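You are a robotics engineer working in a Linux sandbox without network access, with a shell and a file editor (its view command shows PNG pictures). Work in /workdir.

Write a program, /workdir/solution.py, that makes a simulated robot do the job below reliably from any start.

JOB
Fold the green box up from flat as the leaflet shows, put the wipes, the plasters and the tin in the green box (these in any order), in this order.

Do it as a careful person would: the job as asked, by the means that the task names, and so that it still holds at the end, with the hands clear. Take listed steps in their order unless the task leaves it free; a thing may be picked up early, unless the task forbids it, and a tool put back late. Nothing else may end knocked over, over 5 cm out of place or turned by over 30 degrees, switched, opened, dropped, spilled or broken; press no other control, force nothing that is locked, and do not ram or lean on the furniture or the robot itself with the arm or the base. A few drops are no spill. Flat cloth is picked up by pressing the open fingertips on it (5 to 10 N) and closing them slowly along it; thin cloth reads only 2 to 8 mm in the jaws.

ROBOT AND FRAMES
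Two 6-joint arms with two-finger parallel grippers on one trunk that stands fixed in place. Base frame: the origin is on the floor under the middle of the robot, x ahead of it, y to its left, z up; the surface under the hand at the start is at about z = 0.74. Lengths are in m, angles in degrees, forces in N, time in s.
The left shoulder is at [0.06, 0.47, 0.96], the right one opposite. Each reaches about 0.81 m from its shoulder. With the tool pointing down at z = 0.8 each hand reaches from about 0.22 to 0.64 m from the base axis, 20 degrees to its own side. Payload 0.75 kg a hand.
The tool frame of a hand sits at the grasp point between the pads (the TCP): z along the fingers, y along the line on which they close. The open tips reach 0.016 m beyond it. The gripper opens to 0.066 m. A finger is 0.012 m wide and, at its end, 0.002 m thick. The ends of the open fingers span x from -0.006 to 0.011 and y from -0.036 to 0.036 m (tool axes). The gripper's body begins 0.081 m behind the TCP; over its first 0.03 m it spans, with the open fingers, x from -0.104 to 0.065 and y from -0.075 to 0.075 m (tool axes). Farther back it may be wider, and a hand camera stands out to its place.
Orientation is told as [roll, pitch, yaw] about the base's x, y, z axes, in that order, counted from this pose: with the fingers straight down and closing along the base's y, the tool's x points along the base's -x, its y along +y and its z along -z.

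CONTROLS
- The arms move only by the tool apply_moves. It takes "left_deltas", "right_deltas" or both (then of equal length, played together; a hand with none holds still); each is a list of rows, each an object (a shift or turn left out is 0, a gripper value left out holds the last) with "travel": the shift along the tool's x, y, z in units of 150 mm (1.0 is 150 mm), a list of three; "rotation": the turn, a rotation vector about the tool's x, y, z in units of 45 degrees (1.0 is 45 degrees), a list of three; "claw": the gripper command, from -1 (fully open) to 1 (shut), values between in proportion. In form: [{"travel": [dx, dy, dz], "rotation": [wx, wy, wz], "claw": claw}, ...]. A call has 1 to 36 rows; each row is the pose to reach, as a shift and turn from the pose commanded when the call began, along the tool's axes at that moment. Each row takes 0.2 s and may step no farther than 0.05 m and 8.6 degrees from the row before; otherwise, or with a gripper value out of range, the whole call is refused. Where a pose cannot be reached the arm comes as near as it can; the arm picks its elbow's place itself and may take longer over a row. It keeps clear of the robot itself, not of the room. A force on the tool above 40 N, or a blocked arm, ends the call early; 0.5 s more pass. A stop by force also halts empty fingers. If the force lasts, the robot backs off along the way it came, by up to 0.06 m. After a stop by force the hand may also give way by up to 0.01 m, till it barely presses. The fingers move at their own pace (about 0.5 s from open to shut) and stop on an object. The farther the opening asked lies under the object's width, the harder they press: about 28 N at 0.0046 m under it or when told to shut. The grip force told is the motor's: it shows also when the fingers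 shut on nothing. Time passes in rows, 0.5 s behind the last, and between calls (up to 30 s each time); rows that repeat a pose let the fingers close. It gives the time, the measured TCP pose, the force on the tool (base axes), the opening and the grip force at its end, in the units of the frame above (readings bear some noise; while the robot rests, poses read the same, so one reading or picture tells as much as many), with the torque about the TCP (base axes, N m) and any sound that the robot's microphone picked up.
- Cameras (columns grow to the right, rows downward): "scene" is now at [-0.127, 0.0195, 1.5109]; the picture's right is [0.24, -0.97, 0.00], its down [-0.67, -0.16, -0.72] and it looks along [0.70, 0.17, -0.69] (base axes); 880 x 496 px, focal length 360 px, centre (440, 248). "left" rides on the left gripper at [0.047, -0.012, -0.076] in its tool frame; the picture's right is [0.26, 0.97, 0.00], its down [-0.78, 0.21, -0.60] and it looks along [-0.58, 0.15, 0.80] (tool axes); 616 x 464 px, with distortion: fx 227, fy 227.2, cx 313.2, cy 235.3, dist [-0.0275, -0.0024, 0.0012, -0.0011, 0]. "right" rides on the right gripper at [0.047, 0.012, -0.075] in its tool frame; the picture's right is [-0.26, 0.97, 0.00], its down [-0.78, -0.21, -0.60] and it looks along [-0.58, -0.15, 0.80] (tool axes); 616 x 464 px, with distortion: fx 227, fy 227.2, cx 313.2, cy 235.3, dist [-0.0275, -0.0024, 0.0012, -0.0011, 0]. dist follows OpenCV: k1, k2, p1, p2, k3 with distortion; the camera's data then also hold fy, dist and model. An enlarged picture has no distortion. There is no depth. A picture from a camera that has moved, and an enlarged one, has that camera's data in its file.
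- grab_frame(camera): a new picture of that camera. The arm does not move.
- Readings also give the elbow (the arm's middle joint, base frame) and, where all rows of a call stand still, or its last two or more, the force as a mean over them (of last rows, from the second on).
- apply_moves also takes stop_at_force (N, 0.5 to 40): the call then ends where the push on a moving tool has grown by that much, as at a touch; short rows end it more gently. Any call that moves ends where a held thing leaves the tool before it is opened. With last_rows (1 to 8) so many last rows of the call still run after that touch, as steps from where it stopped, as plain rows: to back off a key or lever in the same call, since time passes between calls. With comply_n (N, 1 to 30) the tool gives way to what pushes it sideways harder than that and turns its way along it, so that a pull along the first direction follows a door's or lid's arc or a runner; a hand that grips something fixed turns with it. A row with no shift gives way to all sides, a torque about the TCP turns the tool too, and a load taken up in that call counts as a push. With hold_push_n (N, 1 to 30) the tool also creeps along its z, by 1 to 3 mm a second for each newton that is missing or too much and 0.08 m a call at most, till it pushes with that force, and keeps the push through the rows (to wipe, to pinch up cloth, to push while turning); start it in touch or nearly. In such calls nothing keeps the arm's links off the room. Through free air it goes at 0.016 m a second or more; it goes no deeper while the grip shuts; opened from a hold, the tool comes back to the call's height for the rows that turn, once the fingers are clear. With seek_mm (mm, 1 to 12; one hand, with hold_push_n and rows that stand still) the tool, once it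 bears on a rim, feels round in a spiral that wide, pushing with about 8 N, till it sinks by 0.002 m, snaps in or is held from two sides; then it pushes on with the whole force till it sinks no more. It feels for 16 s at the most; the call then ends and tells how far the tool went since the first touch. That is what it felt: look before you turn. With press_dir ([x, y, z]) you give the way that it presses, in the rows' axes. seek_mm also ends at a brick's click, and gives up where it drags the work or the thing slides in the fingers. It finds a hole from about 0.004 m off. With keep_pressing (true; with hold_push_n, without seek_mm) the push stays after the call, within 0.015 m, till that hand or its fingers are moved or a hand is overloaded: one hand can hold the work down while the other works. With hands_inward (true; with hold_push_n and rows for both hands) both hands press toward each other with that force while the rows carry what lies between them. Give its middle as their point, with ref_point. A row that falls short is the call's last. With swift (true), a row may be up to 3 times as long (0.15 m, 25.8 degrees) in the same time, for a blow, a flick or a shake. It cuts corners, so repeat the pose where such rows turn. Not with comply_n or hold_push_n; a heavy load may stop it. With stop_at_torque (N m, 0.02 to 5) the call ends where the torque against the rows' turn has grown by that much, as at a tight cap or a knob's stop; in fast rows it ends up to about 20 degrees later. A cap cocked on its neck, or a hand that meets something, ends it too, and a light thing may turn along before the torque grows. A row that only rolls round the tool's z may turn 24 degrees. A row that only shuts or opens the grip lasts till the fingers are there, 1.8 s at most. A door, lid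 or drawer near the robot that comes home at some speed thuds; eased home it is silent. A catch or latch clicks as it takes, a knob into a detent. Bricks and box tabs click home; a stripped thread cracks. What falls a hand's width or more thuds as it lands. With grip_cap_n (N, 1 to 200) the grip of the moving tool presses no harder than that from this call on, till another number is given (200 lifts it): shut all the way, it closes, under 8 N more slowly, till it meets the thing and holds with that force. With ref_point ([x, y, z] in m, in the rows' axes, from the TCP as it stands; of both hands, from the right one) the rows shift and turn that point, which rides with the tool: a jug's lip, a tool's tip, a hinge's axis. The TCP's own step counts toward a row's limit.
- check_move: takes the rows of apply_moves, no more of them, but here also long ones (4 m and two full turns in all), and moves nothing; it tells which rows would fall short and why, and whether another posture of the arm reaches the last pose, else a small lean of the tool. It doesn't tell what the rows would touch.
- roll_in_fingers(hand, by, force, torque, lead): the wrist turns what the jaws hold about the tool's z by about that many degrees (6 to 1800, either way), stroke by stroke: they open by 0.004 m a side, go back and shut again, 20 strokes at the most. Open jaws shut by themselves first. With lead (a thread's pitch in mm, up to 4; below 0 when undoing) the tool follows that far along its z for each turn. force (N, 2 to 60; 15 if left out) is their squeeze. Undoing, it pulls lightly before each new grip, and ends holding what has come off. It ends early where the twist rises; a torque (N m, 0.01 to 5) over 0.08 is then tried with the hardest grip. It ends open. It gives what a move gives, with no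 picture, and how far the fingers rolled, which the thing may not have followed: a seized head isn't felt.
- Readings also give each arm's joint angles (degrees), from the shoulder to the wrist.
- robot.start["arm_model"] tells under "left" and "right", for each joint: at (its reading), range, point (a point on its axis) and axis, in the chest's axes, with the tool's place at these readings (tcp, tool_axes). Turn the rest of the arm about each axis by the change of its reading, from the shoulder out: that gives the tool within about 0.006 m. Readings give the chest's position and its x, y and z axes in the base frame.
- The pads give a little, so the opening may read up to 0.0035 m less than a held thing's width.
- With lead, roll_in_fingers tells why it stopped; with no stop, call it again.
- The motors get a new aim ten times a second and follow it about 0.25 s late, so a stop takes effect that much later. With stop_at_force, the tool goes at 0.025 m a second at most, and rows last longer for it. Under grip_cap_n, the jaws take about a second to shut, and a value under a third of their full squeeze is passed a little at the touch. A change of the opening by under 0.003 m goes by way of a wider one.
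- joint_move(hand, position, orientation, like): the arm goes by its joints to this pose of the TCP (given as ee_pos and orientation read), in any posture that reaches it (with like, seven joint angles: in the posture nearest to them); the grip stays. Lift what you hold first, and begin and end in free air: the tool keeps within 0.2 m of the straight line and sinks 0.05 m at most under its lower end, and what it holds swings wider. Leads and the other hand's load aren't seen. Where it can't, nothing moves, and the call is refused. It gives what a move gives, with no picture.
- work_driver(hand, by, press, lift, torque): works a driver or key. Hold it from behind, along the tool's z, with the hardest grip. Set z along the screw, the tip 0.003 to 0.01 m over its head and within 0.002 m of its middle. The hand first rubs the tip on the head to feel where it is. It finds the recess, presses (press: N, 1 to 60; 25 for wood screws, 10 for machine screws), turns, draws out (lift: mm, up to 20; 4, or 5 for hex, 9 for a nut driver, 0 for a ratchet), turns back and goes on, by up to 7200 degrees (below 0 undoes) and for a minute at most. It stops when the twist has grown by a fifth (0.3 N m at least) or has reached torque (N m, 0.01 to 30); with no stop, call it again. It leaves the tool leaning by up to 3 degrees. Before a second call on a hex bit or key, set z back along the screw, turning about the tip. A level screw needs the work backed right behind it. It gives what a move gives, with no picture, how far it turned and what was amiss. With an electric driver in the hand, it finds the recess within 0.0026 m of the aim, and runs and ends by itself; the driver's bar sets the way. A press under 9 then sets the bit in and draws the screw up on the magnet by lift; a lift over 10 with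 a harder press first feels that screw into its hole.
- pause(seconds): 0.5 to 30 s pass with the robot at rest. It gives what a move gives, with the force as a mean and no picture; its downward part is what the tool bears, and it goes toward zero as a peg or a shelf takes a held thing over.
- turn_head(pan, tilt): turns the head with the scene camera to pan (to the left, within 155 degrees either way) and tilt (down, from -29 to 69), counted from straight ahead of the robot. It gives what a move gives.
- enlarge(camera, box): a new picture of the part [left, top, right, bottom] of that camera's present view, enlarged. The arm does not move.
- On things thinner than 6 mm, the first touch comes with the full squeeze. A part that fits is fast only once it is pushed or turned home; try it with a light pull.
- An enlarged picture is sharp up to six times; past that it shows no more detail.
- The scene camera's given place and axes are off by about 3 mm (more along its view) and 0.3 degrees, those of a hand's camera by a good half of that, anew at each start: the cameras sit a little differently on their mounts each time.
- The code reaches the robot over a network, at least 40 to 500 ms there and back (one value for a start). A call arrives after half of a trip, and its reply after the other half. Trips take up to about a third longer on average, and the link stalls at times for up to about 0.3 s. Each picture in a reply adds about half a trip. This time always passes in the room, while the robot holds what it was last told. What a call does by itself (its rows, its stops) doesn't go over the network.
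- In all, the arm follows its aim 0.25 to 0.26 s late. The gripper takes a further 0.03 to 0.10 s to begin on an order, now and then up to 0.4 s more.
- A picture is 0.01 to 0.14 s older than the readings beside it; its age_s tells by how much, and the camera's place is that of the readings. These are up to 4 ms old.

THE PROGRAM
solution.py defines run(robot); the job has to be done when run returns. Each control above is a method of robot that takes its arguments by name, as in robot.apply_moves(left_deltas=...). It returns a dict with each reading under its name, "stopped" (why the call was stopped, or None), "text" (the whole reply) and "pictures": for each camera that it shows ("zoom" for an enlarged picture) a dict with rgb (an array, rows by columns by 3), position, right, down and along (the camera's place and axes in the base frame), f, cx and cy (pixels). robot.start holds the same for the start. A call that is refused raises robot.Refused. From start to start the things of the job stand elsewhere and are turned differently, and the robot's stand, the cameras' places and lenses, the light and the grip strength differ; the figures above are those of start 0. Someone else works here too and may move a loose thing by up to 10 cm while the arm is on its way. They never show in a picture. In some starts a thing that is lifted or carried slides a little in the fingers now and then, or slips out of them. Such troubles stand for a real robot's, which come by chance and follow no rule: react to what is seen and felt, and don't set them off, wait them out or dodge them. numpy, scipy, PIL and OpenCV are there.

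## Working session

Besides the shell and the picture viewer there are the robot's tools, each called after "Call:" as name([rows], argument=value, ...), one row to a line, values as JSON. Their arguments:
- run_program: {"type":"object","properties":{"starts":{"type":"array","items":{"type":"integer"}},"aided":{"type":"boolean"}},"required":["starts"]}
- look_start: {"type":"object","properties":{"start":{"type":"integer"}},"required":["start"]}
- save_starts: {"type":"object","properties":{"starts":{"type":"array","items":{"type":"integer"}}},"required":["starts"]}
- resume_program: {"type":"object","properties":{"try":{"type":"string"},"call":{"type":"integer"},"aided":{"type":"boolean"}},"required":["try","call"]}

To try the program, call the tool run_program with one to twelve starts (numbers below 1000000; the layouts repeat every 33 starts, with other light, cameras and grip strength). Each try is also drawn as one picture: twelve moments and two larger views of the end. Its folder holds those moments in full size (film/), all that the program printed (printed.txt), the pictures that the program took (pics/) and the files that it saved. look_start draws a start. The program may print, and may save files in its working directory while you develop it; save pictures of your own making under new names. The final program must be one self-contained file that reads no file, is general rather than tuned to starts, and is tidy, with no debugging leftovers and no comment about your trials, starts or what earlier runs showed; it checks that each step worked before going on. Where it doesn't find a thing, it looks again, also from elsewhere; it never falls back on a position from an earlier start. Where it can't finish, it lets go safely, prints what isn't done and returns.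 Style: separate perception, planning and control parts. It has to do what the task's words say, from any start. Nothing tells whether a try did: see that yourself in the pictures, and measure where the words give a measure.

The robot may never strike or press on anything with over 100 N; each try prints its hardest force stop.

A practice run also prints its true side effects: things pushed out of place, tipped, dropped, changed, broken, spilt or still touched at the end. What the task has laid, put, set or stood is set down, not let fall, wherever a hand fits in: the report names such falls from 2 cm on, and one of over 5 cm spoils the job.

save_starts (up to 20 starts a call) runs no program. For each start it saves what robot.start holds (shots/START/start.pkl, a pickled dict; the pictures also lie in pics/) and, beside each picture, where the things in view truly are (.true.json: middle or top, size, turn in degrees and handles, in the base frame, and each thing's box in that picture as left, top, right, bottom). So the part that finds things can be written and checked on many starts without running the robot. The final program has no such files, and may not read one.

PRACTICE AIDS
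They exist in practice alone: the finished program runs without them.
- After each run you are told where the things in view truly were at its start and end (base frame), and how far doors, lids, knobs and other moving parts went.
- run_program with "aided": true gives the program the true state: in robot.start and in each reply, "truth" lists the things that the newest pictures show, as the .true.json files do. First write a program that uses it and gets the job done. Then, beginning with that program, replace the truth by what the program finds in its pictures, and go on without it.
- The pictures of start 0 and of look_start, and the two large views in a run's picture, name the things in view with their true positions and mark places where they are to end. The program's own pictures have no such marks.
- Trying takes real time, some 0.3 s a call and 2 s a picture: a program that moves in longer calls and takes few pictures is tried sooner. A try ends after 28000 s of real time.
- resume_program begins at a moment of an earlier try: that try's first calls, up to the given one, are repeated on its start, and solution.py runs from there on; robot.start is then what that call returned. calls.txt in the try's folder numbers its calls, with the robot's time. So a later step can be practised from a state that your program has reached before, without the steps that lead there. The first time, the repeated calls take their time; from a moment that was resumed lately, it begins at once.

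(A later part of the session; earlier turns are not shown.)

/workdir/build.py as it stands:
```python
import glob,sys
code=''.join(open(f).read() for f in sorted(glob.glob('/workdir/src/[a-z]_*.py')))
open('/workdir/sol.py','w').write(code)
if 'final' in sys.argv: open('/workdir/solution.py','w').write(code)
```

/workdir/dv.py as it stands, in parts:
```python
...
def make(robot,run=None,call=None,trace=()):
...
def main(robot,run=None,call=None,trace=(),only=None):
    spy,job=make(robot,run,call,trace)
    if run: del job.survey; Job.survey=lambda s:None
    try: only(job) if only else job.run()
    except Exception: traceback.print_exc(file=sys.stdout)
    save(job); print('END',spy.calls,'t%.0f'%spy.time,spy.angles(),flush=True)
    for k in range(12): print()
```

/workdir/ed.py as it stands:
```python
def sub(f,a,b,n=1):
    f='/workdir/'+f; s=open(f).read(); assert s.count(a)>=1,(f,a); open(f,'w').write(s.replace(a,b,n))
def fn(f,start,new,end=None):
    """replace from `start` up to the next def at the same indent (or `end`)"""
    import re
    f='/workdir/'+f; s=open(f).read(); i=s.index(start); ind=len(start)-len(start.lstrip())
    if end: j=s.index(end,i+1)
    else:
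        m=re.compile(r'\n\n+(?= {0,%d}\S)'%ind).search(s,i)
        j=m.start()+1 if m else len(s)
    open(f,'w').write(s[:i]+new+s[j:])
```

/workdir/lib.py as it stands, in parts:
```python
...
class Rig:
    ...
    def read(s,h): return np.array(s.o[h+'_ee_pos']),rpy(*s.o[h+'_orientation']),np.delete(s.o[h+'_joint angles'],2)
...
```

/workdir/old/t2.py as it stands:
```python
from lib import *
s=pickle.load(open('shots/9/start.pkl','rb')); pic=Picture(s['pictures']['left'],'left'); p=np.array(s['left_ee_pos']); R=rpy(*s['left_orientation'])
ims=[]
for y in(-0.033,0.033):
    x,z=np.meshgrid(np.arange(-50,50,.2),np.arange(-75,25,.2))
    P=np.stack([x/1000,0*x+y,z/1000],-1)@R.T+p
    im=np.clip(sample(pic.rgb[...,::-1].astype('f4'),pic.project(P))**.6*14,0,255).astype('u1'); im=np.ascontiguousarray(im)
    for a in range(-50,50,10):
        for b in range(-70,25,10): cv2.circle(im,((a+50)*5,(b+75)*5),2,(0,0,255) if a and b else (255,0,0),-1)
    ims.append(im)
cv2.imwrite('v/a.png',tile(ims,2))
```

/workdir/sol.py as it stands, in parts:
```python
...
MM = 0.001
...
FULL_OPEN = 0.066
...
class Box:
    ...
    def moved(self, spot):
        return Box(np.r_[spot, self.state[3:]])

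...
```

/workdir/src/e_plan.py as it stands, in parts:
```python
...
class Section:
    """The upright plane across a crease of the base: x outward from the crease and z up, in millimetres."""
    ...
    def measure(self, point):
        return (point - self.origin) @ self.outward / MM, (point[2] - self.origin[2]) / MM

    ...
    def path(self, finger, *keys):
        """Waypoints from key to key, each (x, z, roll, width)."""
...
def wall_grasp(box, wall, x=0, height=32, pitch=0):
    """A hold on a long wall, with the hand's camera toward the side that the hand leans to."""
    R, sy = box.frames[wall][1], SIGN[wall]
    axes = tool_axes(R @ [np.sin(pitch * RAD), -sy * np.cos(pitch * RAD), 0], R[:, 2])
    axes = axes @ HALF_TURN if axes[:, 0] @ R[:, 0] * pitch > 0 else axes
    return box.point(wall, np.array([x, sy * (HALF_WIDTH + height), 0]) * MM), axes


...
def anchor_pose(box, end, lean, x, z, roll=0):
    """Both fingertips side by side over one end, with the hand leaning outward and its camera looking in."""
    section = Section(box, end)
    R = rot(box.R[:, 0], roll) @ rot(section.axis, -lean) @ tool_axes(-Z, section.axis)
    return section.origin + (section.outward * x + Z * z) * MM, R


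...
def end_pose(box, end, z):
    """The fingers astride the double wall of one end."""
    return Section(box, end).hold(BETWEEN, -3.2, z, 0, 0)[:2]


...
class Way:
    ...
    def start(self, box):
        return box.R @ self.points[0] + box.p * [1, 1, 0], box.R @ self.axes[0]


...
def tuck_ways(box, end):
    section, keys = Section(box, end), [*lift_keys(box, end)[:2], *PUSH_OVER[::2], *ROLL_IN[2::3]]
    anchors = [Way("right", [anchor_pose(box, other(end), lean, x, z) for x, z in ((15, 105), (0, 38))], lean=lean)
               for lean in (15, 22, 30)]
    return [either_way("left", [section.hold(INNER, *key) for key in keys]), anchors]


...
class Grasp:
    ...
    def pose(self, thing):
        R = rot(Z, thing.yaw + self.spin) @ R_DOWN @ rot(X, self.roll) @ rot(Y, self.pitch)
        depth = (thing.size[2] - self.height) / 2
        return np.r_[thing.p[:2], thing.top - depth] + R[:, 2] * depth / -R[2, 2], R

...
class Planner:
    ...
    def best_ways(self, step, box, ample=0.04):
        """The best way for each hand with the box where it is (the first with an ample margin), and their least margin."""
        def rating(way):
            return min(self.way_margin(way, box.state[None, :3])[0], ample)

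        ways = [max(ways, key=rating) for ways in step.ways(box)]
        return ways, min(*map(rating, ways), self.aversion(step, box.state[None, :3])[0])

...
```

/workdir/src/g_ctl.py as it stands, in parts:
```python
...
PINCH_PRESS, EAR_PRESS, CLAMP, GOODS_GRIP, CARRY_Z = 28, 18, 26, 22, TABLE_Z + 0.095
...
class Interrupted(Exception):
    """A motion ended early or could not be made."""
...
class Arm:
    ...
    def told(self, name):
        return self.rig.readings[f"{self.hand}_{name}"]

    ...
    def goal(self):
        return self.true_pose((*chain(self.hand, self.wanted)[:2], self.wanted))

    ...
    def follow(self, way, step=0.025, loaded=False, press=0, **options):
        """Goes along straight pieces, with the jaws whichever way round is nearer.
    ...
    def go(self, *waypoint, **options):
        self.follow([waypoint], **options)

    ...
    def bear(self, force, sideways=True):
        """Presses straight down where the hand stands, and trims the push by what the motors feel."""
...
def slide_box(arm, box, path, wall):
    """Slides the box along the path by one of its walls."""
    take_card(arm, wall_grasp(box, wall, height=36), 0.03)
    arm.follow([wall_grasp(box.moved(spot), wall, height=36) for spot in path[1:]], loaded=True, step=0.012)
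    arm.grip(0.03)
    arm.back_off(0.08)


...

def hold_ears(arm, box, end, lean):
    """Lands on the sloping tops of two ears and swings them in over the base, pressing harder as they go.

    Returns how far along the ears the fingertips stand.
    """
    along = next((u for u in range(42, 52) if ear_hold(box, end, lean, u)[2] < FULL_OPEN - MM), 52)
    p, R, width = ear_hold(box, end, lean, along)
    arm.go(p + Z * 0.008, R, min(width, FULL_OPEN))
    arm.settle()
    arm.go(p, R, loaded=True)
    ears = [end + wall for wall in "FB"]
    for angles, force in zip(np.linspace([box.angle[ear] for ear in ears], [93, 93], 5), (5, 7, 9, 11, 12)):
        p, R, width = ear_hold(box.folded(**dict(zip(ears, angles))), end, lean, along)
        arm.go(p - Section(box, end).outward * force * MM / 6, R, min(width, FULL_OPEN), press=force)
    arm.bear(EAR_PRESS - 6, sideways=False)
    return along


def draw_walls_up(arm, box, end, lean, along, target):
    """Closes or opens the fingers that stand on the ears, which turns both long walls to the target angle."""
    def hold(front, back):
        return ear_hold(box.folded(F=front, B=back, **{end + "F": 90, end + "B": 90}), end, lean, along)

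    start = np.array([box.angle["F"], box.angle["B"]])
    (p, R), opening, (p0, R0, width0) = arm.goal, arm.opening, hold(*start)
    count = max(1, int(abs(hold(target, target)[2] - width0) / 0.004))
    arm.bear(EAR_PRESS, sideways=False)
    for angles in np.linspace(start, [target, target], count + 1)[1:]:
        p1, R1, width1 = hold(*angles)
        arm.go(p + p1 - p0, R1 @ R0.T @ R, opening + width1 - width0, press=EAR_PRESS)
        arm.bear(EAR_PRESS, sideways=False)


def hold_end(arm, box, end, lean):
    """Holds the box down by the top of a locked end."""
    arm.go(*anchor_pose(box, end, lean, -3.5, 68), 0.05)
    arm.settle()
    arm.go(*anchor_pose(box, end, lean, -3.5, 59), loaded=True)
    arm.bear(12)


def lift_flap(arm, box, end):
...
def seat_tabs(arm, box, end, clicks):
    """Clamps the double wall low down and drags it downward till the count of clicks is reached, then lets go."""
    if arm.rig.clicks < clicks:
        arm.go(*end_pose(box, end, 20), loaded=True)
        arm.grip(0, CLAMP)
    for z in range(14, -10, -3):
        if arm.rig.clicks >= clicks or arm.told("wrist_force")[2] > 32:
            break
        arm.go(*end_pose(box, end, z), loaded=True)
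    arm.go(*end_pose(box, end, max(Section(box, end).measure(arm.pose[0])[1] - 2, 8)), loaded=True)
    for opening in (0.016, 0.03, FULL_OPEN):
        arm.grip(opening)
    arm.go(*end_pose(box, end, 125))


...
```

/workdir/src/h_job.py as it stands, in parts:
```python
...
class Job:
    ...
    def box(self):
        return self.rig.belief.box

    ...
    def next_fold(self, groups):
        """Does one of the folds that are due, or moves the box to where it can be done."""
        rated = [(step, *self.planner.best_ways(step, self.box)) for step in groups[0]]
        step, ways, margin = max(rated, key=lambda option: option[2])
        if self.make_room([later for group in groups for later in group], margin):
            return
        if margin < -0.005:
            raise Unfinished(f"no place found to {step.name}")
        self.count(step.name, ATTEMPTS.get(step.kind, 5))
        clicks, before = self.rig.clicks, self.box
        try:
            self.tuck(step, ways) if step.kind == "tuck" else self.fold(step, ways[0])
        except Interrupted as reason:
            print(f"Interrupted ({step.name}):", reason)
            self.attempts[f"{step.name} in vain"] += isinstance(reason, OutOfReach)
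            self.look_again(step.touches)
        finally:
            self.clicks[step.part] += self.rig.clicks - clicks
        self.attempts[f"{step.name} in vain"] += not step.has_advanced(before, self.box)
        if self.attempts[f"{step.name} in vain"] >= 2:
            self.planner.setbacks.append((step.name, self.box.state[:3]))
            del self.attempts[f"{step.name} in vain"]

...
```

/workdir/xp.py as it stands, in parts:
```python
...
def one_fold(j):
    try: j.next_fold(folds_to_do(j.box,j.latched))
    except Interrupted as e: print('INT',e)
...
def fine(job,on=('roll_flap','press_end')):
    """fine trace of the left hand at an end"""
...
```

Call:
resume_program(try="078_start25", call=368, aided=true)

```text
start 25: the program ran to its end; ended at 597 s after 56 calls; force stops 0; side effects: none; picture: runs/088_start25/film.png
truly, at the start (base frame, m): green box middle [0.339, 0.281, 0.741], turned -53.0 degrees; wipes middle [0.507, -0.059, 0.762], turned -50.0 degrees; green box inside top [0.343, 0.283, 0.743], turned -53.0 degrees; plasters middle [0.565, -0.004, 0.759], turned -46.0 degrees; tin middle [0.622, 0.051, 0.761], turned -46.0 degrees; green box right front ear middle [0.341, 0.129, 0.741], turned to 0.0 degrees (shut 90.0, open 0.0); green box right inner wall middle [0.454, 0.127, 0.741], turned to 0.0 degrees (shut 90.0, open 0.0); green box right wall top middle [0.435, 0.152, 0.741], turned to 0.0 degrees (shut 90.0, open 0.0); small bamboo board middle [0.568, 0.0, 0.743], turned -46.0 degrees; green box right outer wall middle [0.415, 0.178, 0.741], turned to 0.0 degrees (shut 90.0, open 0.0); green box front wall middle [0.267, 0.226, 0.741], turned to 0.0 degrees (shut 90.0, open 0.0); green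 box back wall middle [0.412, 0.335, 0.741], turned to 0.0 degrees (shut 90.0, open 0.0); green box left back ear middle [0.338, 0.432, 0.741], turned to 0.0 degrees (shut 90.0, open 0.0); green box right back ear middle [0.484, 0.236, 0.741], turned to 0.0 degrees (shut 90.0, open 0.0); green box left outer wall middle [0.263, 0.383, 0.741], turned to 0.0 degrees (shut 90.0, open 0.0); green box left wall top middle [0.244, 0.409, 0.741], turned to 0.0 degrees (shut 90.0, open 0.0)
truly, at the end (base frame, m): green box middle [0.398, 0.163, 0.741], turned -98.0 degrees; wipes middle [0.507, -0.059, 0.762], turned -50.0 degrees; green box inside top [0.402, 0.162, 0.743], turned -98.0 degrees; plasters middle [0.565, -0.004, 0.759], turned -46.0 degrees; tin middle [0.622, 0.051, 0.761], turned -46.0 degrees; green box right inner wall middle [0.374, -0.001, 0.806], turned to 1.1 degrees (shut 90.0, open 0.0); green box left inner wall middle [0.414, 0.272, 0.804], turned to 67.1 degrees (shut 90.0, open 0.0); green box right wall top middle [0.377, 0.021, 0.784], turned to 1.0 degrees (shut 90.0, open 0.0); green box left wall top middle [0.418, 0.297, 0.789], turned to 40.3 degrees (shut 90.0, open 0.0); green box right back ear middle [0.424, 0.056, 0.774], turned to 76.3 degrees (shut 90.0, open 0.0); green box right front ear middle [0.342, 0.069, 0.774], turned to 77.6 degrees (shut 90.0, open 0.0); green box right outer wall middle [0.381, 0.045, 0.762], turned to 43.4 degrees (shut 90.0, open 0.0); green box left back ear middle [0.454, 0.257, 0.774], turned to 77.1 degrees (shut 90.0, open 0.0); green box left front ear middle [0.372, 0.269, 0.774], turned to 77.5 degrees (shut 90.0, open 0.0); green box left outer wall middle [0.416, 0.279, 0.764], turned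 to 49.3 degrees (shut 90.0, open 0.0); green box back wall middle [0.465, 0.153, 0.77], turned to 78.1 degrees (shut 90.0, open 0.0)
truly, parts that move: green box right front ear turns from 90 (shut) to 0 (open) degrees: 0 at the start, 0 to 99.2 on the way, 77.6 at the end; green box right inner wall turns from 90 (shut) to 0 (open) degrees: 0 at the start, 0 to 1.1 on the way, 1.1 at the end; green box right wall top turns from 90 (shut) to 0 (open) degrees: 0 at the start, 0 to 1.1 on the way, 1 at the end; green box right outer wall turns from 90 (shut) to 0 (open) degrees: 0 at the start, 0 to 43.4 on the way, 43.4 at the end; green box front wall turns from 90 (shut) to 0 (open) degrees: 0 at the start, 0 to 89.9 on the way, 89.1 at the end; green box back wall turns from 90 (shut) to 0 (open) degrees: 0 at the start, 0 to 88.8 on the way, 78.1 at the end; green box left back ear turns from 90 (shut) to 0 (open) degrees: 0 at the start, 0 to 89.9 on the way, 77.1 at the end; green box right back ear turns from 90 (shut) to 0 (open) degrees: 0 at the start, 0 to 99 on the way, 76.3 at the end
1 L o86.6 t41.4 i68.1 tab(-57.3,47.0) e89/89 W89.8/88.6 T1.0
  . 399 w18.5 g2 in(-13.6,59.5) out(4.0,53.8) F-1/1 L o87.3 t43.0 i71.4 tab(-56.4,41.5) e89/89 W89.8/88.6
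  . 400 w14.9 g2 in(-11.5,54.4) out(3.3,52.8) F4/2 L o88.3 t55.0 i87.0 tab(-41.4,16.9) e90/89 W89.8/88.6
  . 401 w11.0 g4 in(-9.3,47.3) out(1.7,47.6) F6/0 L o90.3 t66.7 i106.3 tab(-13.5,2.3) e90/90 W89.8/88.8
  !! stop 402 stopped in row 3 (left hand): the held thing left the tool; the commanded pose is now the measured one r[ 3.  8. 19.]
  . 402 w9.8 g2 in(-7.7,33.8) out(2.1,34.2) F-1/-0 L o90.0 t67.6 i111.0 tab(-7.8,1.8) e90/90 W89.8/87.6
  . 404 w10.3 g2 in(-8.1,33.7) out(2.1,34.0) F1/-0 L o90.0 t67.0 i111.0 tab(-8.4,1.9) e90/90 W89.8/88.2
  . 405 w10.2 g3 in(-8.9,31.6) out(1.3,31.5) F3/1 L o90.0 t65.7 i112.0 tab(-8.6,2.1) e90/90 W89.8/88.3
  . 406 w8.5 g23 in(-7.7,31.3) out(0.8,31.2) F5/2 L o90.1 t66.4 i113.5 tab(-6.4,2.0) e90/90 W89.8/88.3
  . 407 w8.5 g24 in(-7.7,31.3) out(0.8,31.2) F18/4 L o90.1 t66.4 i113.5 tab(-6.4,2.0) e90/90 W89.8/88.3
  . 408 w8.5 g24 in(-7.8,31.2) out(0.7,31.1) F22/5 L o90.3 t66.4 i113.5 tab(-6.4,1.9) e90/90 W89.8/88.3
  . 409 w8.6 g24 in(-8.1,30.1) out(0.5,30.0) F26/6 L o90.3 t66.6 i113.3 tab(-6.4,1.9) e90/90 W89.8/88.3
  . 410 w8.3 g24 in(-7.8,28.1) out(0.5,28.0) F25/5 L o90.3 t67.2 i112.8 tab(-6.4,1.8) e90/90 W89.8/88.3
  . 411 w8.4 g24 in(-8.0,24.8) out(0.4,24.7) F26/6 L o90.3 t67.8 i112.1 tab(-6.5,1.8) e90/90 W89.8/88.3
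  . 412 w8.3 g24 in(-7.9,22.7) out(0.4,22.6) F26/4 L o90.3 t68.5 i111.5 tab(-6.4,1.7) e90/90 W89.8/88.3
  . 413 w8.4 g24 in(-7.9,20.2) out(0.5,20.1) F25/5 L o90.3 t69.2 i110.8 tab(-6.5,1.6) e90/90 W89.8/88.3
  . 414 w8.4 g24 in(-7.8,17.8) out(0.6,17.7) F27/5 L o90.1 t70.4 i109.7 tab(-6.4,1.5) e90/90 W89.8/88.3
  . 415 w8.2 g24 in(-7.1,17.2) out(1.1,17.2) F0/-2 L o90.0 t70.6 i109.5 tab(-6.4,1.5) e90/90 W89.8/88.5
  . 416 w16.5 g1 in(-13.8,17.3) out(2.7,17.3) F-3/-2 L o89.5 t64.2 i107.8 tab(-14.4,2.9) e90/90 W89.8/88.5
  . 417 w29.9 g1 in(-20.4,17.5) out(9.5,17.5) F-2/-2 L o88.7 t60.7 i102.6 tab(-22.8,5.6) e90/90 W89.8/88.6
  . 418 w65.9 g0 in(-38.2,17.5) out(27.7,17.6) F-2/-2 L o86.3 t53.6 i90.7 tab(-38.9,16.9) e89/89 W89.8/88.6
  . 419 w65.8 g0 in(-36.8,137.2) out(29.0,136.8) F-2/0 L o49.5 t40.3 i67.1 tab(-16.4,74.1) e89/86 W89.1/88.5
   see 424 slr s390 d0.13 RB err 4.1 -1.6 -0.7 F-13 LF+18 LB+12 RB+9 Lo-3
   see 424 slr s438 d0.06 err 4.2 -1.8 -0.7 F-13
END 424 t596 (398,163,-98) F89? LF78 RF78 B78 LB77 RB76 Lo49 Lt40 Li67 Ro43
```

Call:
resume_program(try="083_start3", call=325, aided=true)

```text
start 3: the program ran to its end; ended at 578 s after 124 calls; force stops 1, the hardest at 40 N; side effects: none; picture: runs/089_start3/film.png
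truly, at the start (base frame, m): green box middle [0.263, 0.208, 0.741], turned -67.0 degrees; wipes middle [0.457, -0.091, 0.762], turned -46.0 degrees; green box inside top [0.266, 0.21, 0.743], turned -67.0 degrees; plasters middle [0.511, -0.032, 0.759], turned -43.0 degrees; tin middle [0.565, 0.027, 0.761], turned -42.0 degrees; green box right inner wall middle [0.337, 0.032, 0.741], turned to 0.0 degrees (shut 90.0, open 0.0); green box right wall top middle [0.325, 0.061, 0.741], turned to 0.0 degrees (shut 90.0, open 0.0); green box right outer wall middle [0.312, 0.091, 0.741], turned to 0.0 degrees (shut 90.0, open 0.0); small bamboo board middle [0.514, -0.028, 0.743], turned -42.0 degrees; green box right front ear middle [0.228, 0.061, 0.741], turned to 0.0 degrees (shut 90.0, open 0.0); green box right back ear middle [0.392, 0.13, 0.741], turned to 0.0 degrees (shut 90.0, open 0.0); green box back wall middle [0.346, 0.243, 0.741], turned to 0.0 degrees (shut 90.0, open 0.0); green box front wall middle [0.179, 0.173, 0.741], turned to 0.0 degrees (shut 90.0, open 0.0); green box left back ear middle [0.297, 0.356, 0.741], turned to 0.0 degrees (shut 90.0, open 0.0); green box left outer wall middle [0.213, 0.326, 0.741], turned to 0.0 degrees (shut 90.0, open 0.0); green box left wall top middle [0.2, 0.356, 0.741], turned to 0.0 degrees (shut 90.0, open 0.0)
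truly, at the end (base frame, m): green box middle [0.338, 0.176, 0.741], turned -82.0 degrees; wipes middle [0.457, -0.091, 0.762], turned -46.0 degrees; green box inside top [0.342, 0.176, 0.743], turned -82.0 degrees; plasters middle [0.511, -0.032, 0.759], turned -43.0 degrees; tin middle [0.565, 0.027, 0.761], turned -42.0 degrees; green box right inner wall middle [0.364, 0.004, 0.796], turned to 0.3 degrees (shut 90.0, open 0.0); green box right wall top middle [0.36, 0.029, 0.778], turned to 0.2 degrees (shut 90.0, open 0.0); green box right back ear middle [0.396, 0.083, 0.776], turned to 78.2 degrees (shut 90.0, open 0.0); green box left inner wall middle [0.322, 0.283, 0.806], turned to 70.1 degrees (shut 90.0, open 0.0); green box right outer wall middle [0.356, 0.055, 0.759], turned to 35.8 degrees (shut 90.0, open 0.0); green box right front ear middle [0.312, 0.07, 0.774], turned to 76.8 degrees (shut 90.0, open 0.0); green box left wall top middle [0.319, 0.309, 0.791], turned to 32.9 degrees (shut 90.0, open 0.0); green box left back ear middle [0.367, 0.283, 0.776], turned to 75.5 degrees (shut 90.0, open 0.0); green box left outer wall middle [0.321, 0.291, 0.765], turned to 52.0 degrees (shut 90.0, open 0.0); green box left front ear middle [0.283, 0.269, 0.774], turned to 77.8 degrees (shut 90.0, open 0.0); green box back wall middle [0.407, 0.186, 0.769], turned to 73.6 degrees (shut 90.0, open 0.0)
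truly, parts that move: green box right inner wall turns from 90 (shut) to 0 (open) degrees: 0 at the start, 0 to 1.4 on the way, 0.3 at the end; green box right wall top turns from 90 (shut) to 0 (open) degrees: 0 at the start, 0 to 3.1 on the way, 0.2 at the end; green box right outer wall turns from 90 (shut) to 0 (open) degrees: 0 at the start, 0 to 94.3 on the way, 35.8 at the end; green box right front ear turns from 90 (shut) to 0 (open) degrees: 0 at the start, -7.3 to 151.3 on the way, 76.8 at the end; green box right back ear turns from 90 (shut) to 0 (open) degrees: 0 at the start, -4 to 152.2 on the way, 78.2 at the end; green box back wall turns from 90 (shut) to 0 (open) degrees: 0 at the start, 0 to 139 on the way, 73.6 at the end; green box front wall turns from 90 (shut) to 0 (open) degrees: 0 at the start, 0 to 140.4 on the way, 73.3 at the end; green box left back ear turns from 90 (shut) to 0 (open) degrees: 0 at the start, -4.1 to 147.4 on the way, 75.5 at the end
3 Lo89 Lt5 Li4 Ro24
 . 397 r w18.5 g0 F-1,-1,5
 . 398 r w18.5 g0 F-2,-1,5
 . 399 r w18.5 g0 F-2,-2,5
 . 400 r w13.3 g0 F-2,-2,6 (343,166,-86) RB106 Lo88 Ro27
 . 401 r w13.2 g0 F-2,-3,6
 . 402 r w13.2 g0 F-2,-3,6
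 . 403 r w13.2 g0 F-2,-2,6
 . 404 r w9.0 g1 F-2,-3,6 (342,165,-86) Ro29
 . 405 r w9.0 g0 F-3,-2,6
 . 406 r w8.5 g0 F-2,-2,6
 . 407 r w8.5 g0 F-2,-2,6
 . 408 r w4.5 g0 F-2,-2,7 (341,164,-86) Lt4 Ro33
 . 409 r w4.4 g0 F-2,-1,7
 . 410 r w4.2 g0 F-2,-3,8
 . 411 r w4.1 g0 F-2,-3,8
 . 412 r w0.0 g22 F-4,-6,12 (341,164,-87) B76 RB105 Ro34
 . 413 r w0.0 g22 F-3,-5,10
 . 414 r w0.0 g21 F-2,-5,12
 . 415 r w0.0 g22 F-3,-4,10
   see 418 slr s195 d0.27 RF F err 5.7 -0.1 0.5 F+15 RF+13 Ro-3 Ri+4
   418 walls None w0 x-0 z2 (goal -19 35) F10/4 (341,164,-87) F73? LF89 RF77 B76 LB89 RB105 Lo88 Lt4 Li4 Ro34
 . 420 l w65.7 g0 F0,2,3 LF120 LB111 Lo95 Lt58 Li10
 . 421 l w45.3 g0 F-1,3,3 LF104 LB105 Lo93 Lt62
   421 push_flap_over w0 x-0 z2 (goal -19 35) F11/4 (341,164,-87) F73? LF104 RF77 B76 LB105 RB105 Lo93 Lt62 Li10 Ro34
 . 422 l w46.0 g1 F-2,3,6 LF108 Lo94 Lt58 Li28
 . 423 l w42.2 g1 F-1,0,6 LF102 LB100 Lo93 Lt46 Li63
 . 424 l w36.9 g2 F-0,-0,6 LF90 LB91 Lo89 Lt43 Li83
 . 425 l w37.8 g4 F-3,1,10 LF89 LB89 Lo88 Lt39 Li96
 . 426 l w37.6 g6 F-3,2,15 B77 Lo89 Lt36 Li105
 . 427 l w32.2 g15 F-1,1,18 B78 RB106 Lt38 Li110
 . 428 l w28.4 g24 F2,-2,7 LF90 Lt40 Li112
 . 429 l w23.6 g22 F2,-3,4 (340,165,-86) LF89 B79 Lo90 Lt44 Li114
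 . 430 l w19.5 g22 F4,-5,-0 (338,166,-86) LF90 B80 RB107 Lt48 Li115
 . 431 l w16.0 g16 F2,-5,-0 (337,166,-86) B81 LB90 Lt52 Li116
 . 432 l w8.4 g27 F2,-3,-1 Lt56 Li123
 . 433 l w8.3 g28 F-8,5,26 B82 Lt58 Li122
 . 434 l w8.4 g27 F-9,8,30 Lt59 Li120
 . 435 l w8.5 g28 F-9,6,31 Lt60
 . 436 l w8.5 g28 F-9,6,32 Li119
 . 437 l w8.5 g28 F-8,7,31 Lt61
 . 438 l w8.6 g28 F-7,7,32 Li118
 . 439 l w8.7 g28 F-7,7,32 (337,165,-86) Lt62
 . 440 l w8.0 g27 F2,-2,1 (335,165,-85) RB106
 . 441 l w16.5 g1 F1,-2,-0 RB107 Lt56 Li120
 . 442 l w30.8 g0 F1,-2,-1 RB106 Lt53 Li115
 . 443 l w65.8 g0 F0,-1,-1 LF89 LB89 Lo88 Lt46 Li101
 . 444 l w65.7 g0 F0,-1,-2 (336,166,-85) LF78 B81 LB80 RB105 Lo53 Lt33 Li70 Ro35
   444 roll_flap w0 x-3 z3 (goal -19 35) F8/1 (336,166,-85) F73? LF78 RF77 B81 LB80 RB105 Lo53 Lt33 Li70 Ro35
 . 445 r w0.0 g22 F3,4,-1 (338,176,-82) B74 LB76 RB78 Lo52 Ro36
   see 449 slr s377 d0.06 err 6.5 0.1 0.3 F+4 LF+10 LB+15 Lo-3
   see 449 slr s371 d0.07 err 6.5 -0.4 0.4 F+4
END 449 t577 (338,176,-82) F73? LF78 RF77 B74 LB76 RB78 Lo52 Lt33 Li70 Ro36
```

```bash
cd /workdir; sed -n 1,75p runs/089_start3/printed.txt | cut -c1-150; ls runs/089_start3/pics | tr '\n' ' '
```

```text
326 t0 tuck L {'lean': 30} | (353,180,-79) F72 LF77 RF76 B71 LB75 RB77 Lo44 Ro44
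 . 327 l w30.0 g0 F1,-1,-2 (353,180,-79) F72? LF77 RF76? B71? LB75 RB77? Lo44 Ro44?
 . 329 r w66.0 g0 F-2,-4,-1 F72 RF76 B71 RB77 Ro44
   see 331 sr s320 d0.05 err 6.0 -0.2 -0.2 Li+3
 . 332 r w66.0 g0 F3,3,-1 LF77? LB75? Lo44?
   see 334 sr s285 d0.06 err 6.2 -0.2 -0.2 Li+4
 . 335 r w66.0 g0 F0,-3,1 LF77 B71? Lo44
   see 337 sr s249 d0.08 err 6.1 -0.3 -0.2 Li+4
 . 338 r w66.0 g0 F-2,-4,0 B71 LB75
   see 340 sr s345 d0.05 err 6.1 -0.2 -0.2 Li+4 Ri+3
  calib right [-0.4 -0.1 -0.1  1.2  1.6  1.6  6.3 -2.3 -1.5  0.1  0.1 -0.1]
 . 341 l w30.0 g0 F-0,0,1 B71?
 . 342 r w66.0 g0 F-4,-4,1 F72? B71
   see 345 slr s434 d0.04 err 5.9 -0.3 -0.1 Li+3
 . 347 r w66.0 g0 F-2,-2,2 F72 LF77?
 . 348 r w65.9 g0 F-1,-2,2
 . 349 r w65.8 g0 F-2,-3,6 B72 RB78
 . 350 r w65.5 g0 F-4,-5,9 RF77 RB79
 . 351 r w61.4 g0 F-4,-6,9 F73 RF82 B74 RB84
 . 352 r w61.3 g0 F-3,-6,11 RF87 RB89
 . 353 r w61.1 g0 F-0,-2,13 RF92 RB94
 . 354 l w66.1 g0 F1,-0,0
 . 355 l w65.7 g0 F-3,2,2 F73? LF93 RF93 B73 LB93 RB95 Lo91 Lt7 Li6
   355 lift_flap w61 x-5 z57 (goal -8 58) F11/1 (353,180,-79) F73? LF93 RF93 B73 LB93 RB95 Lo91 Lt7 Li6 Ro44
 . 356 r w61.2 g0 F-0,-3,15 RF92 B74
 . 357 r w60.5 g0 F1,2,18
 . 358 r w56.5 g0 F-1,-2,17 LF94 B76 LB94
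 . 359 r w56.0 g0 F-2,-2,18 RF93 RB96
 . 360 r w51.0 g0 F1,0,19 RF94 B78 RB97
 . 361 r w47.0 g0 F1,3,18 B81 RB98 Lt8
 . 362 r w42.1 g0 F3,2,17 RF96 B84 LB93 RB101
 . 363 r w42.1 g0 F3,5,19
 . 364 r w39.5 g0 F2,0,4 (343,173,-86) LF90 RF89 B78 LB90 RB109 Lo90 Lt6 Li5 Ro40
 . 365 r w39.7 g0 F-0,-2,1 (342,172,-86) RF85 B77 RB100 Ro36
 . 366 r w39.7 g0 F0,0,1 Ro35
 . 367 r w39.7 g0 F1,-1,2 RB99 Ro34
 . 368 r w35.6 g0 F-0,-2,2 (342,171,-86) RF84 RB98 Lt5 Ro31
 . 369 r w35.6 g0 F-1,-2,3
 . 370 r w35.6 g0 F-1,-2,3 Ro30
 . 371 r w35.6 g0 F-1,-2,3
   see 374 slr s295 d0.11 err 6.1 0.3 -0.2 F+6 Ri+4
   374 walls [79.6 78.4] w36 x5 z8 (goal -16 50) F3/2 (342,171,-86) F73? LF90 RF84 B77 LB90 RB98 Lo90 Lt5 Li5 Ro30
 . 375 r w35.7 g0 F-0,-1,3 RB99 Ro29
 . 376 r w35.7 g0 F-0,-2,4
 . 377 r w35.7 g0 F-1,-2,4 Ro28
 . 378 r w31.8 g0 F1,2,3 RF85 Ro27
 . 379 r w31.8 g0 F0,-0,3 Ro26
 . 380 r w31.8 g0 F-1,-1,4
 . 381 r w31.8 g0 F-0,-0,4 Ro25
 . 382 r w26.5 g0 F0,-0,2 (342,170,-86) RF77 Ro26
 . 383 r w26.6 g0 F-0,-0,3
 . 384 r w26.4 g0 F-0,1,3
 . 385 r w26.4 g0 F0,2,4 Ro25
 . 386 r w22.5 g0 F-2,-2,4 (343,169,-86) LF89 LB89 RB100 Ro23
 . 387 r w22.5 g0 F-1,-1,4
 . 388 r w22.5 g0 F-2,-1,4
 . 389 r w22.5 g0 F-1,-1,4 LF90 RB101
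 . 390 r w18.5 g0 F-2,-2,5 (343,168,-86) LF89 RB102 Lo89 Li4 Ro24
 . 391 r w18.5 g0 F-2,-3,5
 . 392 r w18.5 g0 F-3,-3,5
 . 393 r w18.5 g0 F-2,-2,5 RB103
   see 396 slr s271 d0.14 RF err 5.1 -0.1 -0.1 F+6 RF+11 RB-12
   396 walls [79.4 77.4] w18 x-1 z4 (goal -19 43) F5/2 (343,168,-86) F73? LF89 RF77 B77 LB89 RB103 Lo89 Lt5 Li4 Ro24
 . 397 r w18.5 g0 F-1,-1,5
 . 398 r w18.5 g0 F-2,-1,5
 . 399 r w18.5 g0 F-2,-2,5
 . 400 r w13.3 g0 F-2,-2,6 (343,166,-86) RB106 Lo88 Ro27
 . 401 r w13.2 g0 F-2,-3,6
 . 402 r w13.2 g0 F-2,-3,6
 . 403 r w13.2 g0 F-2,-2,6
 . 404 r w9.0 g1 F-2,-3,6 (342,165,-86) Ro29
 . 405 r w9.0 g0 F-3,-2,6
 . 406 r w8.5 g0 F-2,-2,6
 . 407 r w8.5 g0 F-2,-2,6
 . 408 r w4.5 g0 F-2,-2,7 (341,164,-86) Lt4 Ro33
370_left.json 370_left.png 371_scene.json 371_scene.png 375_zoom.json 375_zoom.png 376_right.json 376_right.png 378_zoom.json 378_zoom.png 379_right.json 379_right.png 381_zoom.json 381_zoom.png 382_right.json 382_right.png 384_zoom.json 384_zoom.png 385_right.json 385_right.png 389_zoom.json 389_zoom.png 390_left.json 390_left.png 391_right.json 391_right.png 392_zoom.json 392_zoom.png 419_zoom.json 419_zoom.png 420_left.json 420_left.png 421_right.json 421_right.png 441_zoom.json 441_zoom.png 442_left.json 442_left.png 443_right.json 443_right.png 464_zoom.json 464_zoom.png 465_left.json 465_left.png 466_right.json 466_right.png 467_zoom.json 467_zoom.png 496_zoom.json 496_zoom.png 497_left.json 497_left.png 498_right.json 498_right.png 
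```

```bash
cd /workdir; awk '$1>=349 && $1<=365' runs/089_start3/trace.txt | cut -c1-130; cat t2.py
```

```text
349 r [378.9  75.  799.5] w65.8 g0 F-2,-3,6 (353,180,-79) F72 LF77? RF76 B72 LB75 RB78 Lo44 Ro44 
350 r [378.   75.6 798.8] w65.5 g0 F-4,-5,9 (353,180,-79) F72 LF77? RF77 B72 LB75 RB79 Lo44 Ro44 
351 r [377.9  76.1 798.8] w61.4 g0 F-4,-6,9 (353,180,-79) F73 LF77? RF82 B74 LB75 RB84 Lo44 Ro44 
352 r [376.7  80.  798.1] w61.3 g0 F-3,-6,11 (353,180,-79) F73 LF77? RF87 B74 LB75 RB89 Lo44 Ro44 
353 r [376.5  83.3 798.4] w61.1 g0 F-0,-2,13 (353,180,-79) F73 LF77? RF92 B74 LB75 RB94 Lo44 Ro44 
354 l [315.  404.6 852.7] w66.1 g0 F1,-0,0 (353,180,-79) F73 LF77? RF92 B74 LB75 RB94 Lo44 Ro44 
355 l [315.9 404.3 800.1] w65.7 g0 F-3,2,2 (353,180,-79) F73? LF93 RF93 B73 LB93 RB95 Lo91 Lt7 Li6 Ro44 
356 r [376.   87.7 798.2] w61.2 g0 F-0,-3,15 (353,180,-79) F73? LF93 RF92 B74 LB93 RB95 Lo91 Lt7 Li6 Ro44 
357 r [376.   87.4 798. ] w60.5 g0 F1,2,18 (353,180,-79) F73? LF93 RF92 B74 LB93 RB95 Lo91 Lt7 Li6 Ro44 
358 r [376.1  87.5 797.9] w56.5 g0 F-1,-2,17 (353,180,-79) F73? LF94 RF92 B76 LB94 RB95 Lo91 Lt7 Li6 Ro44 
359 r [375.8  87.1 796.6] w56.0 g0 F-2,-2,18 (353,180,-79) F73? LF94 RF93 B76 LB94 RB96 Lo91 Lt7 Li6 Ro44 
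360 r [376.1  88.1 796.4] w51.0 g0 F1,0,19 (353,180,-79) F73? LF94 RF94 B78 LB94 RB97 Lo91 Lt7 Li6 Ro44 
361 r [376.2  88.5 794.9] w47.0 g0 F1,3,18 (353,180,-79) F73? LF94 RF94 B81 LB94 RB98 Lo91 Lt8 Li6 Ro44 
362 r [376.1  88.4 793.4] w42.1 g0 F3,2,17 (353,180,-79) F73? LF94 RF96 B84 LB93 RB101 Lo91 Lt8 Li6 Ro44 
363 r [376.2  89.8 791.2] w42.1 g0 F3,5,19 (353,180,-79) F73? LF94 RF96 B84 LB93 RB101 Lo91 Lt8 Li6 Ro44 
364 r [376.2  89.8 791.1] w39.5 g0 F2,0,4 (343,173,-86) F73? LF90 RF89 B78 LB90 RB109 Lo90 Lt6 Li5 Ro40 
365 r [376.2  76.1 763.3] w39.7 g0 F-0,-2,1 (342,172,-86) F73? LF90 RF85 B77 LB90 RB100 Lo90 Lt6 Li5 Ro36 
from tv import *
import sys,os
class Fake:
    def __init__(s,r): s.start=r
for i in map(int,sys.argv[1:]):
    st=shots_start(i); pic=Picture(st['pictures']['scene'],'scene'); T=shots_truth(i); box=true_box(T); job=Job(Fake(st))
    P=job.planner=Planner(job.rig,TableMap(pic,box)); out=[]; t=time.time(); moved=False; latched=[]
    def move(steps):
        way,path,mm=P.relocation(box,steps)
        if way is None: out.append('NOROUTE'); return box
        out.append('>%s(%.2f,%.2f,%.0f m%.0f)'%(list(way.options.values())[0],*path[-1],mm*1000)); return box.moved(path[-1])
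    for k in range(40):
        groups=folds_to_do(box,latched)
        if not groups: break
        rated=[(P.best_ways(s,box)[1],s) for s in groups[0]]; m,s=max(rated,key=lambda a:a[0])
        if m<ENOUGH and not moved: box=move([s for gr in groups for s in gr]); moved=True; continue
        moved=False
        if s.kind in('tip','tuck') or m<ENOUGH: out.append('%s%s%s'%(s.kind[:2],s.part,'!%.0f'%(m*1000) if m<ENOUGH else ''))
        box=box.folded(**s.result)
        if s.kind=='press': latched.append(s.part)
    if 'g' in os.environ.get('ONLY',''): out=[]
    for n in GOODS: job.outside[n]=Thing(n,np.array(GOODS[n])*MM,np.array(T[n]['centre']),rot(Z,T[n]['yaw']))
    for n in GOODS:
        for k in range(2):
            job.rig.belief.x[BOX]=box.state; s=job.packing(n)
            if not s.ways(box)[0]: out.append('NOGRASP '+n); break
            (w,),m=P.best_ways(s,box,WANTED)
            steps=[s]+[o for o in (job.packing(o) for o in job.outside if o!=n) if o.ways(box)[0]]
            if (m if job.inside else min(P.best_ways(o,box)[1] for o in steps))<ENOUGH and not k: box=move(steps); continue
            g=w.options['grasp']; p,R=g.pose(s.thing); pm=P.pose_margin(w.hand,p[None],R[None],HAND_PARTS[4:5])[0]
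            out.append('%s:%s s%d p%d r%d m%.0f/%.0f (%.0f,%.0f)'%(n[0],w.hand[0],g.spin,g.pitch,g.roll,pm*1000,m*1000,*s.slot.p[:2]*1000)); job.note(s.slot.carried(ORIGIN,frame_of(box))); break
    print(i,'%.0fs'%(time.time()-t),' '.join(out),flush=True)
```

```bash
cd /workdir; cat > e1.py <<'EOF'
from ed import *
G,H,E='src/g_ctl.py','src/h_job.py','src/e_plan.py'
sub(E,'for lean in (15, 22, 30)]','for lean in (9, 14, 19)]')
sub(G,'''        arm.go(p + p1 - p0, R1 @ R0.T @ R, opening + width1 - width0, press=EAR_PRESS)
        arm.bear(EAR_PRESS, sideways=False)
''','''        arm.go(p + p1 - p0, R1 @ R0.T @ R, opening + width1 - width0, press=EAR_PRESS)
        check_footing(arm)
        arm.bear(EAR_PRESS, sideways=False)
        check_footing(arm)
''')
sub(G,'''def hold_ears(''','''def check_footing(arm):
    if arm.pose[0][2] < arm.goal[0][2] - 0.009:
        raise Interrupted("the fingers have slipped off the card")


def hold_ears(''')
sub(G,'''        arm.go(p - Section(box, end).outward * force * MM / 6, R, min(width, FULL_OPEN), press=force)
''','''        arm.go(p - Section(box, end).outward * force * MM / 6, R, min(width, FULL_OPEN), press=force)
        check_footing(arm)
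''')
sub(G,'[93, 93], 5)','[91, 91], 5)')
sub(G,'''    arm.go(*anchor_pose(box, end, lean, -3.5, 59), loaded=True)
    arm.bear(12)
''','''    arm.go(*anchor_pose(box, end, lean, -3.5, 59), loaded=True)
    arm.bear(12)
    check_footing(arm)
''')
sub(G,'''    for z in range(14, -10, -3):
        if arm.rig.clicks >= clicks or arm.told("wrist_force")[2] > 32:
            break
        arm.go(*end_pose(box, end, z), loaded=True)
    arm.go(*end_pose(box, end, max(Section(box, end).measure(arm.pose[0])[1] - 2, 8)), loaded=True)
''','''    for z in (14, 10, *range(8, -12, -2)):
        if arm.rig.clicks >= clicks or arm.told("wrist_force")[2] > 33 or section.measure(arm.pose[0])[1] < 6:
            break
        arm.go(*end_pose(box, end, z), loaded=True, step=0.002 if z > 8 else 0.0002)
    arm.go(*end_pose(box, end, section.measure(arm.pose[0])[1]), loaded=True)
''')
sub(G,'''    if arm.rig.clicks < clicks:
        arm.go(*end_pose(box, end, 20), loaded=True)''','''    section = Section(box, end)
    if arm.rig.clicks < clicks:
        arm.go(*end_pose(box, end, 20), loaded=True)''')
sub(H,'''        rated = [(step, *self.planner.best_ways(step, self.box)) for step in groups[0]]''','''        rated = [(step, *self.planner.best_ways(step, self.box, 0.012 if step.kind == "tuck" else 0.04)) for step in groups[0]]''')
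EOF
python3 e1.py; python3 build.py
sed -i "s/if s.kind in('tip','tuck') or m<ENOUGH: out.append('%s%s%s'%(s.kind\[:2\],s.part,/if s.kind in('tip','tuck') or m<ENOUGH: out.append('%s%s%s'%(s.kind[:2],s.part+(str(P.best_ways(s,box,.012)[0][1].options['lean']) if s.kind=='tuck' else ''),/" t2.py
(python3 t2.py $(seq 0 16) > v/p1.txt 2>&1 &) ; timeout 550 python3 t2.py $(seq 17 32) > v/p2.txt 2>&1; sleep 20; cat v/p1.txt v/p2.txt | sed 's/ t:.*//' | cut -c1-260; grep -c NOGRASP v/p1.txt v/p2.txt; grep NOGRASP v/p?.txt | cut -c1-12
```

```text
0 7s >0(0.36,0.39,-45 m30) >F(0.36,0.39,150 m30) >F(0.39,0.36,210 m40) >F(0.35,0.34,60 m27) tiL >F(0.29,0.22,90 m28) tiR tuR19 >F(0.32,0.21,255 m42) tuL14
1 7s >0(0.35,0.31,-53 m26) >F(0.37,0.25,37 m23) >B(0.29,0.27,-83 m41) >B(0.37,0.25,52 m25) tiL >F(0.28,0.19,97 m25) tiR tuR9 >F(0.32,0.15,262 m41) tuL9
2 8s >0(0.36,0.26,-63 m24) >F(0.37,0.08,-123 m35) tiL >F(0.37,0.13,-288 m39) tiR tuR9 >F(0.36,0.13,-453 m40) tuL9 >F(0.33,0.07,-423 m41)
3 7s >0(0.41,0.30,-67 m29) >F(0.40,0.22,-97 m35) tiL >F(0.44,0.22,-112 m42) tiR >F(0.38,0.12,-127 m41) tuL9 >F(0.35,0.12,-262 m42) tuR9
4 6s >0(0.39,0.28,-75 m24) >F(0.36,0.17,-105 m29) tiL >F(0.41,0.23,-105 m38) tiR >B(0.33,0.16,-90 m40) tuL9 >F(0.35,0.08,45 m40) tuR9
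5 9s >0(0.38,0.25,-82 m22) >F(0.37,0.10,-112 m24) tiL >F(0.43,0.22,-112 m30) tiR >B(0.31,0.11,-97 m47) tuL9 >F(0.35,0.13,38 m43) tuR9 >F(0.35,0.13,8 m40)
6 10s >-65(0.44,0.20,-92 m30) >F(0.42,0.24,58 m23) >B(0.48,0.22,58 m45) tiL >B(0.48,0.10,73 m40) tiR tuR9 >B(0.42,0.08,-77 m47) tuL9 >F(0.39,0.04,-62 m47)
7 12s >F(0.41,0.27,-20 m32) >B(0.50,0.22,55 m42) tiL tiR >B(0.42,0.16,55 m43) tuR14 >F(0.41,0.12,-80 m41) tuL9 >F(0.35,0.06,-65 m42)
8 9s >0(0.41,0.29,-63 m30) >F(0.41,0.21,-108 m25) tiL tiR >F(0.35,0.18,-93 m45) tuL9 >F(0.35,0.14,42 m40) tuR9 >F(0.33,0.14,12 m42)
9 8s >F(0.38,0.06,-120 m41) tiL >F(0.41,0.16,-270 m40) tiR >F(0.35,0.12,-270 m40) tuR9 >F(0.35,0.09,-135 m43) tuL9 >F(0.32,0.04,-75 m41)
10 10s >-65(0.42,0.20,-125 m28) >F(0.42,0.17,-65 m32) >B(0.50,0.16,55 m42) tiL tiR >B(0.48,0.11,70 m41) tuR14 >B(0.42,0.08,-80 m40) tuL9 >F(0.36,0.04,-65 m41)
11 7s >0(0.42,0.29,-65 m32) >B(0.30,0.24,-80 m36) tiL >B(0.43,0.26,-110 m40) tiR >F(0.36,0.18,-95 m40) tuL14 >F(0.36,0.12,40 m42) tuR9
12 4s >0(0.40,0.30,-68 m27) tiL >F(0.43,0.18,-113 m23) tiR tuL19 >F(0.36,0.16,-263 m40) tuR14
13 10s >0(0.39,0.25,-13 m23) >F(0.35,0.28,-58 m27) tiL >F(0.41,0.24,-103 m35) tiR >B(0.33,0.16,-88 m44) tuL9 >F(0.33,0.10,62 m41) tuR9 >F(0.32,0.06,92 m41)
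14 11s >0(0.41,0.18,-57 m24) >B(0.30,0.21,-72 m24) tiL >B(0.38,0.15,78 m43) tiR >F(0.35,0.12,93 m40) tuR9 >F(0.35,0.08,228 m41) tuL9 >F(0.35,0.00,288 m41)
15 8s >0(0.47,0.25,-83 m30) >F(0.41,0.25,52 m23) >B(0.49,0.16,52 m35) tiL tiR >B(0.46,0.13,67 m45) tuR14 >B(0.43,0.10,-83 m42) tuL9 >F(0.41,0.03,-68 m42)
16 4s >0(0.36,0.32,-21 m24) >F(0.37,0.28,54 m27) tiL >B(0.36,0.10,54 m31) tiR tuR9 >B(0.34,0.14,-96 m43) tuL9
17 7s >0(0.41,0.38,-59 m22) >F(0.36,0.36,-59 m39) tiL >F(0.44,0.35,-104 m39) tiR >F(0.35,0.20,-119 m41) tuL14 >F(0.32,0.18,-269 m40) tuR9
18 12s >0(0.37,0.24,-81 m23) >F(0.37,0.20,-111 m39) tiL >F(0.43,0.26,-111 m41) tiR >F(0.36,0.18,-96 m42) tuL14 >F(0.34,0.15,54 m41) tuR9 >F(0.33,0.14,9 m43)
19 11s >0(0.39,0.17,-80 m27) >F(0.36,0.21,-50 m40) >F(0.39,0.17,-95 m39) tiL >F(0.39,0.15,-275 m42) tiR >F(0.36,0.12,-260 m41) tuR9 >F(0.36,0.05,-125 m41) tuL9 >F(0.33,0.03,-80 m41)
20 9s >0(0.40,0.30,-8 m39) >F(0.42,0.26,82 m23) tiL tiR >F(0.34,0.20,82 m41) tuR14 >F(0.34,0.15,232 m44) tuL9 >F(0.31,0.14,157 m42)
21 10s >0(0.40,0.23,-77 m29) >B(0.30,0.23,-77 m34) tiL >B(0.43,0.23,-107 m41) tiR >F(0.37,0.16,-92 m43) tuL9 >F(0.36,0.11,43 m45) tuR9 >F(0.34,0.11,13 m42)
22 8s >0(0.37,0.22,-31 m23) >F(0.37,0.08,-106 m35) tiL >F(0.40,0.17,-271 m38) tiR >B(0.37,0.11,-316 m41) tuR9 >F(0.36,0.08,-451 m42) tuL9 >F(0.36,0.08,-376 m45)
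23 9s >0(0.41,0.21,-71 m32) >B(0.31,0.21,-71 m22) tiL >B(0.38,0.13,79 m49) tiR >F(0.35,0.10,94 m47) tuR9 >F(0.35,0.04,229 m41) tuL9 >F(0.37,0.03,184 m40)
24 10s >0(0.41,0.19,-72 m30) >B(0.29,0.19,-102 m43) >B(0.36,0.11,-102 m30) tiL >B(0.41,0.13,-267 m33) tiR >B(0.36,0.05,-312 m42) tuR9 >B(0.33,0.05,-447 m44) tuL9
25 6s >F(0.43,0.27,-98 m25) tiR tiL >F(0.35,0.19,-113 m45) tuL14 >F(0.35,0.16,-263 m42) tuR9
26 9s >0(0.41,0.23,-33 m24) >F(0.42,0.20,-93 m44) tiL >F(0.42,0.23,-108 m39) tiR >B(0.33,0.16,-93 m44) tuL9 >F(0.33,0.11,57 m41) tuR9 >F(0.32,0.05,102 m41)
27 5s >0(0.36,0.30,-29 m23) >F(0.39,0.29,46 m32) tiL >F(0.28,0.21,91 m34) tiR tuR14 >F(0.31,0.20,256 m45) tuL9
28 9s >0(0.40,0.19,-64 m24) >B(0.28,0.21,-79 m26) tiL >B(0.40,0.18,86 m40) tiR >F(0.35,0.15,101 m40) tuR9 >F(0.35,0.07,236 m40) tuL9 >F(0.34,0.03,281 m40)
29 8s >F(0.36,0.07,-126 m34) tiL >F(0.44,0.24,-111 m43) tiR >F(0.35,0.16,-81 m42) tuL9 >F(0.35,0.12,54 m42) tuR9 >F(0.33,0.09,-66 m44)
30 9s >0(0.39,0.20,-39 m38) >F(0.39,0.08,-114 m41) tiL >F(0.37,0.12,-279 m41) tiR >F(0.36,0.12,-264 m46) tuR9 >F(0.36,0.06,-129 m42) tuL9 >F(0.36,0.05,-69 m40)
31 5s >0(0.36,0.42,-59 m26) >F(0.36,0.42,-224 m25) >F(0.35,0.38,-299 m24) tiL >F(0.26,0.23,-269 m25) tiR tuR14 >F(0.33,0.21,-119 m34) tuL14
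32 9s >0(0.37,0.26,-26 m27) >F(0.37,0.06,-131 m38) tiL >F(0.37,0.15,-281 m40) tiR >F(0.34,0.12,-281 m41) tuR9 >F(0.34,0.12,-131 m42) tuL9 >F(0.33,0.11,-191 m40)
v/p1.txt:0
v/p2.txt:0
```

```bash
cd /workdir; cat > e1.py <<'EOF'
from ed import *
G,H,E='src/g_ctl.py','src/h_job.py','src/e_plan.py'
sub(G,'''    arm.follow([wall_grasp(box.moved(spot), wall, height=36) for spot in path[1:]], loaded=True, step=0.012)''',
'''    arm.follow([wall_grasp(box.moved(spot), wall, height=37.5) for spot in path[1:]], loaded=True, step=0.012)''')
sub('dv.py','''    spy,job=make(robot,run,call,trace)
''','''    real=sys.stdout; sys.stdout=open('log.txt','w',buffering=1)
    spy,job=make(robot,run,call,trace)
''')
sub('dv.py','''    for k in range(12): print()''','''    sys.stdout=real; print(*[l[:130] for l in open('log.txt').read().splitlines() if l.startswith(('Inter','Stop','Left','Not','Done','END','Trace','INT'))][-8:],sep='\\n')''')
EOF
python3 e1.py; python3 build.py; cat > lg.sh <<'EOF'
for r in "$@"; do echo "== $r"; grep -v "^   see\|^   find\|^   rest\|^   hand\|^   put\|^$\|calib\|left the tool" runs/$r/log.txt | cut -c1-140; done
EOF
cat > solution.py <<'EOF'
import sys; sys.path.insert(0,'/workdir')
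import dv,xp,sol
def curled(j): xp.fine(j); xp.one_fold(j)
def run(robot):
    if robot.start['time']<1: dv.main(robot)
    else: dv.main(robot,'078_start25',368,only=curled)
EOF
```

```text
(no output)
```

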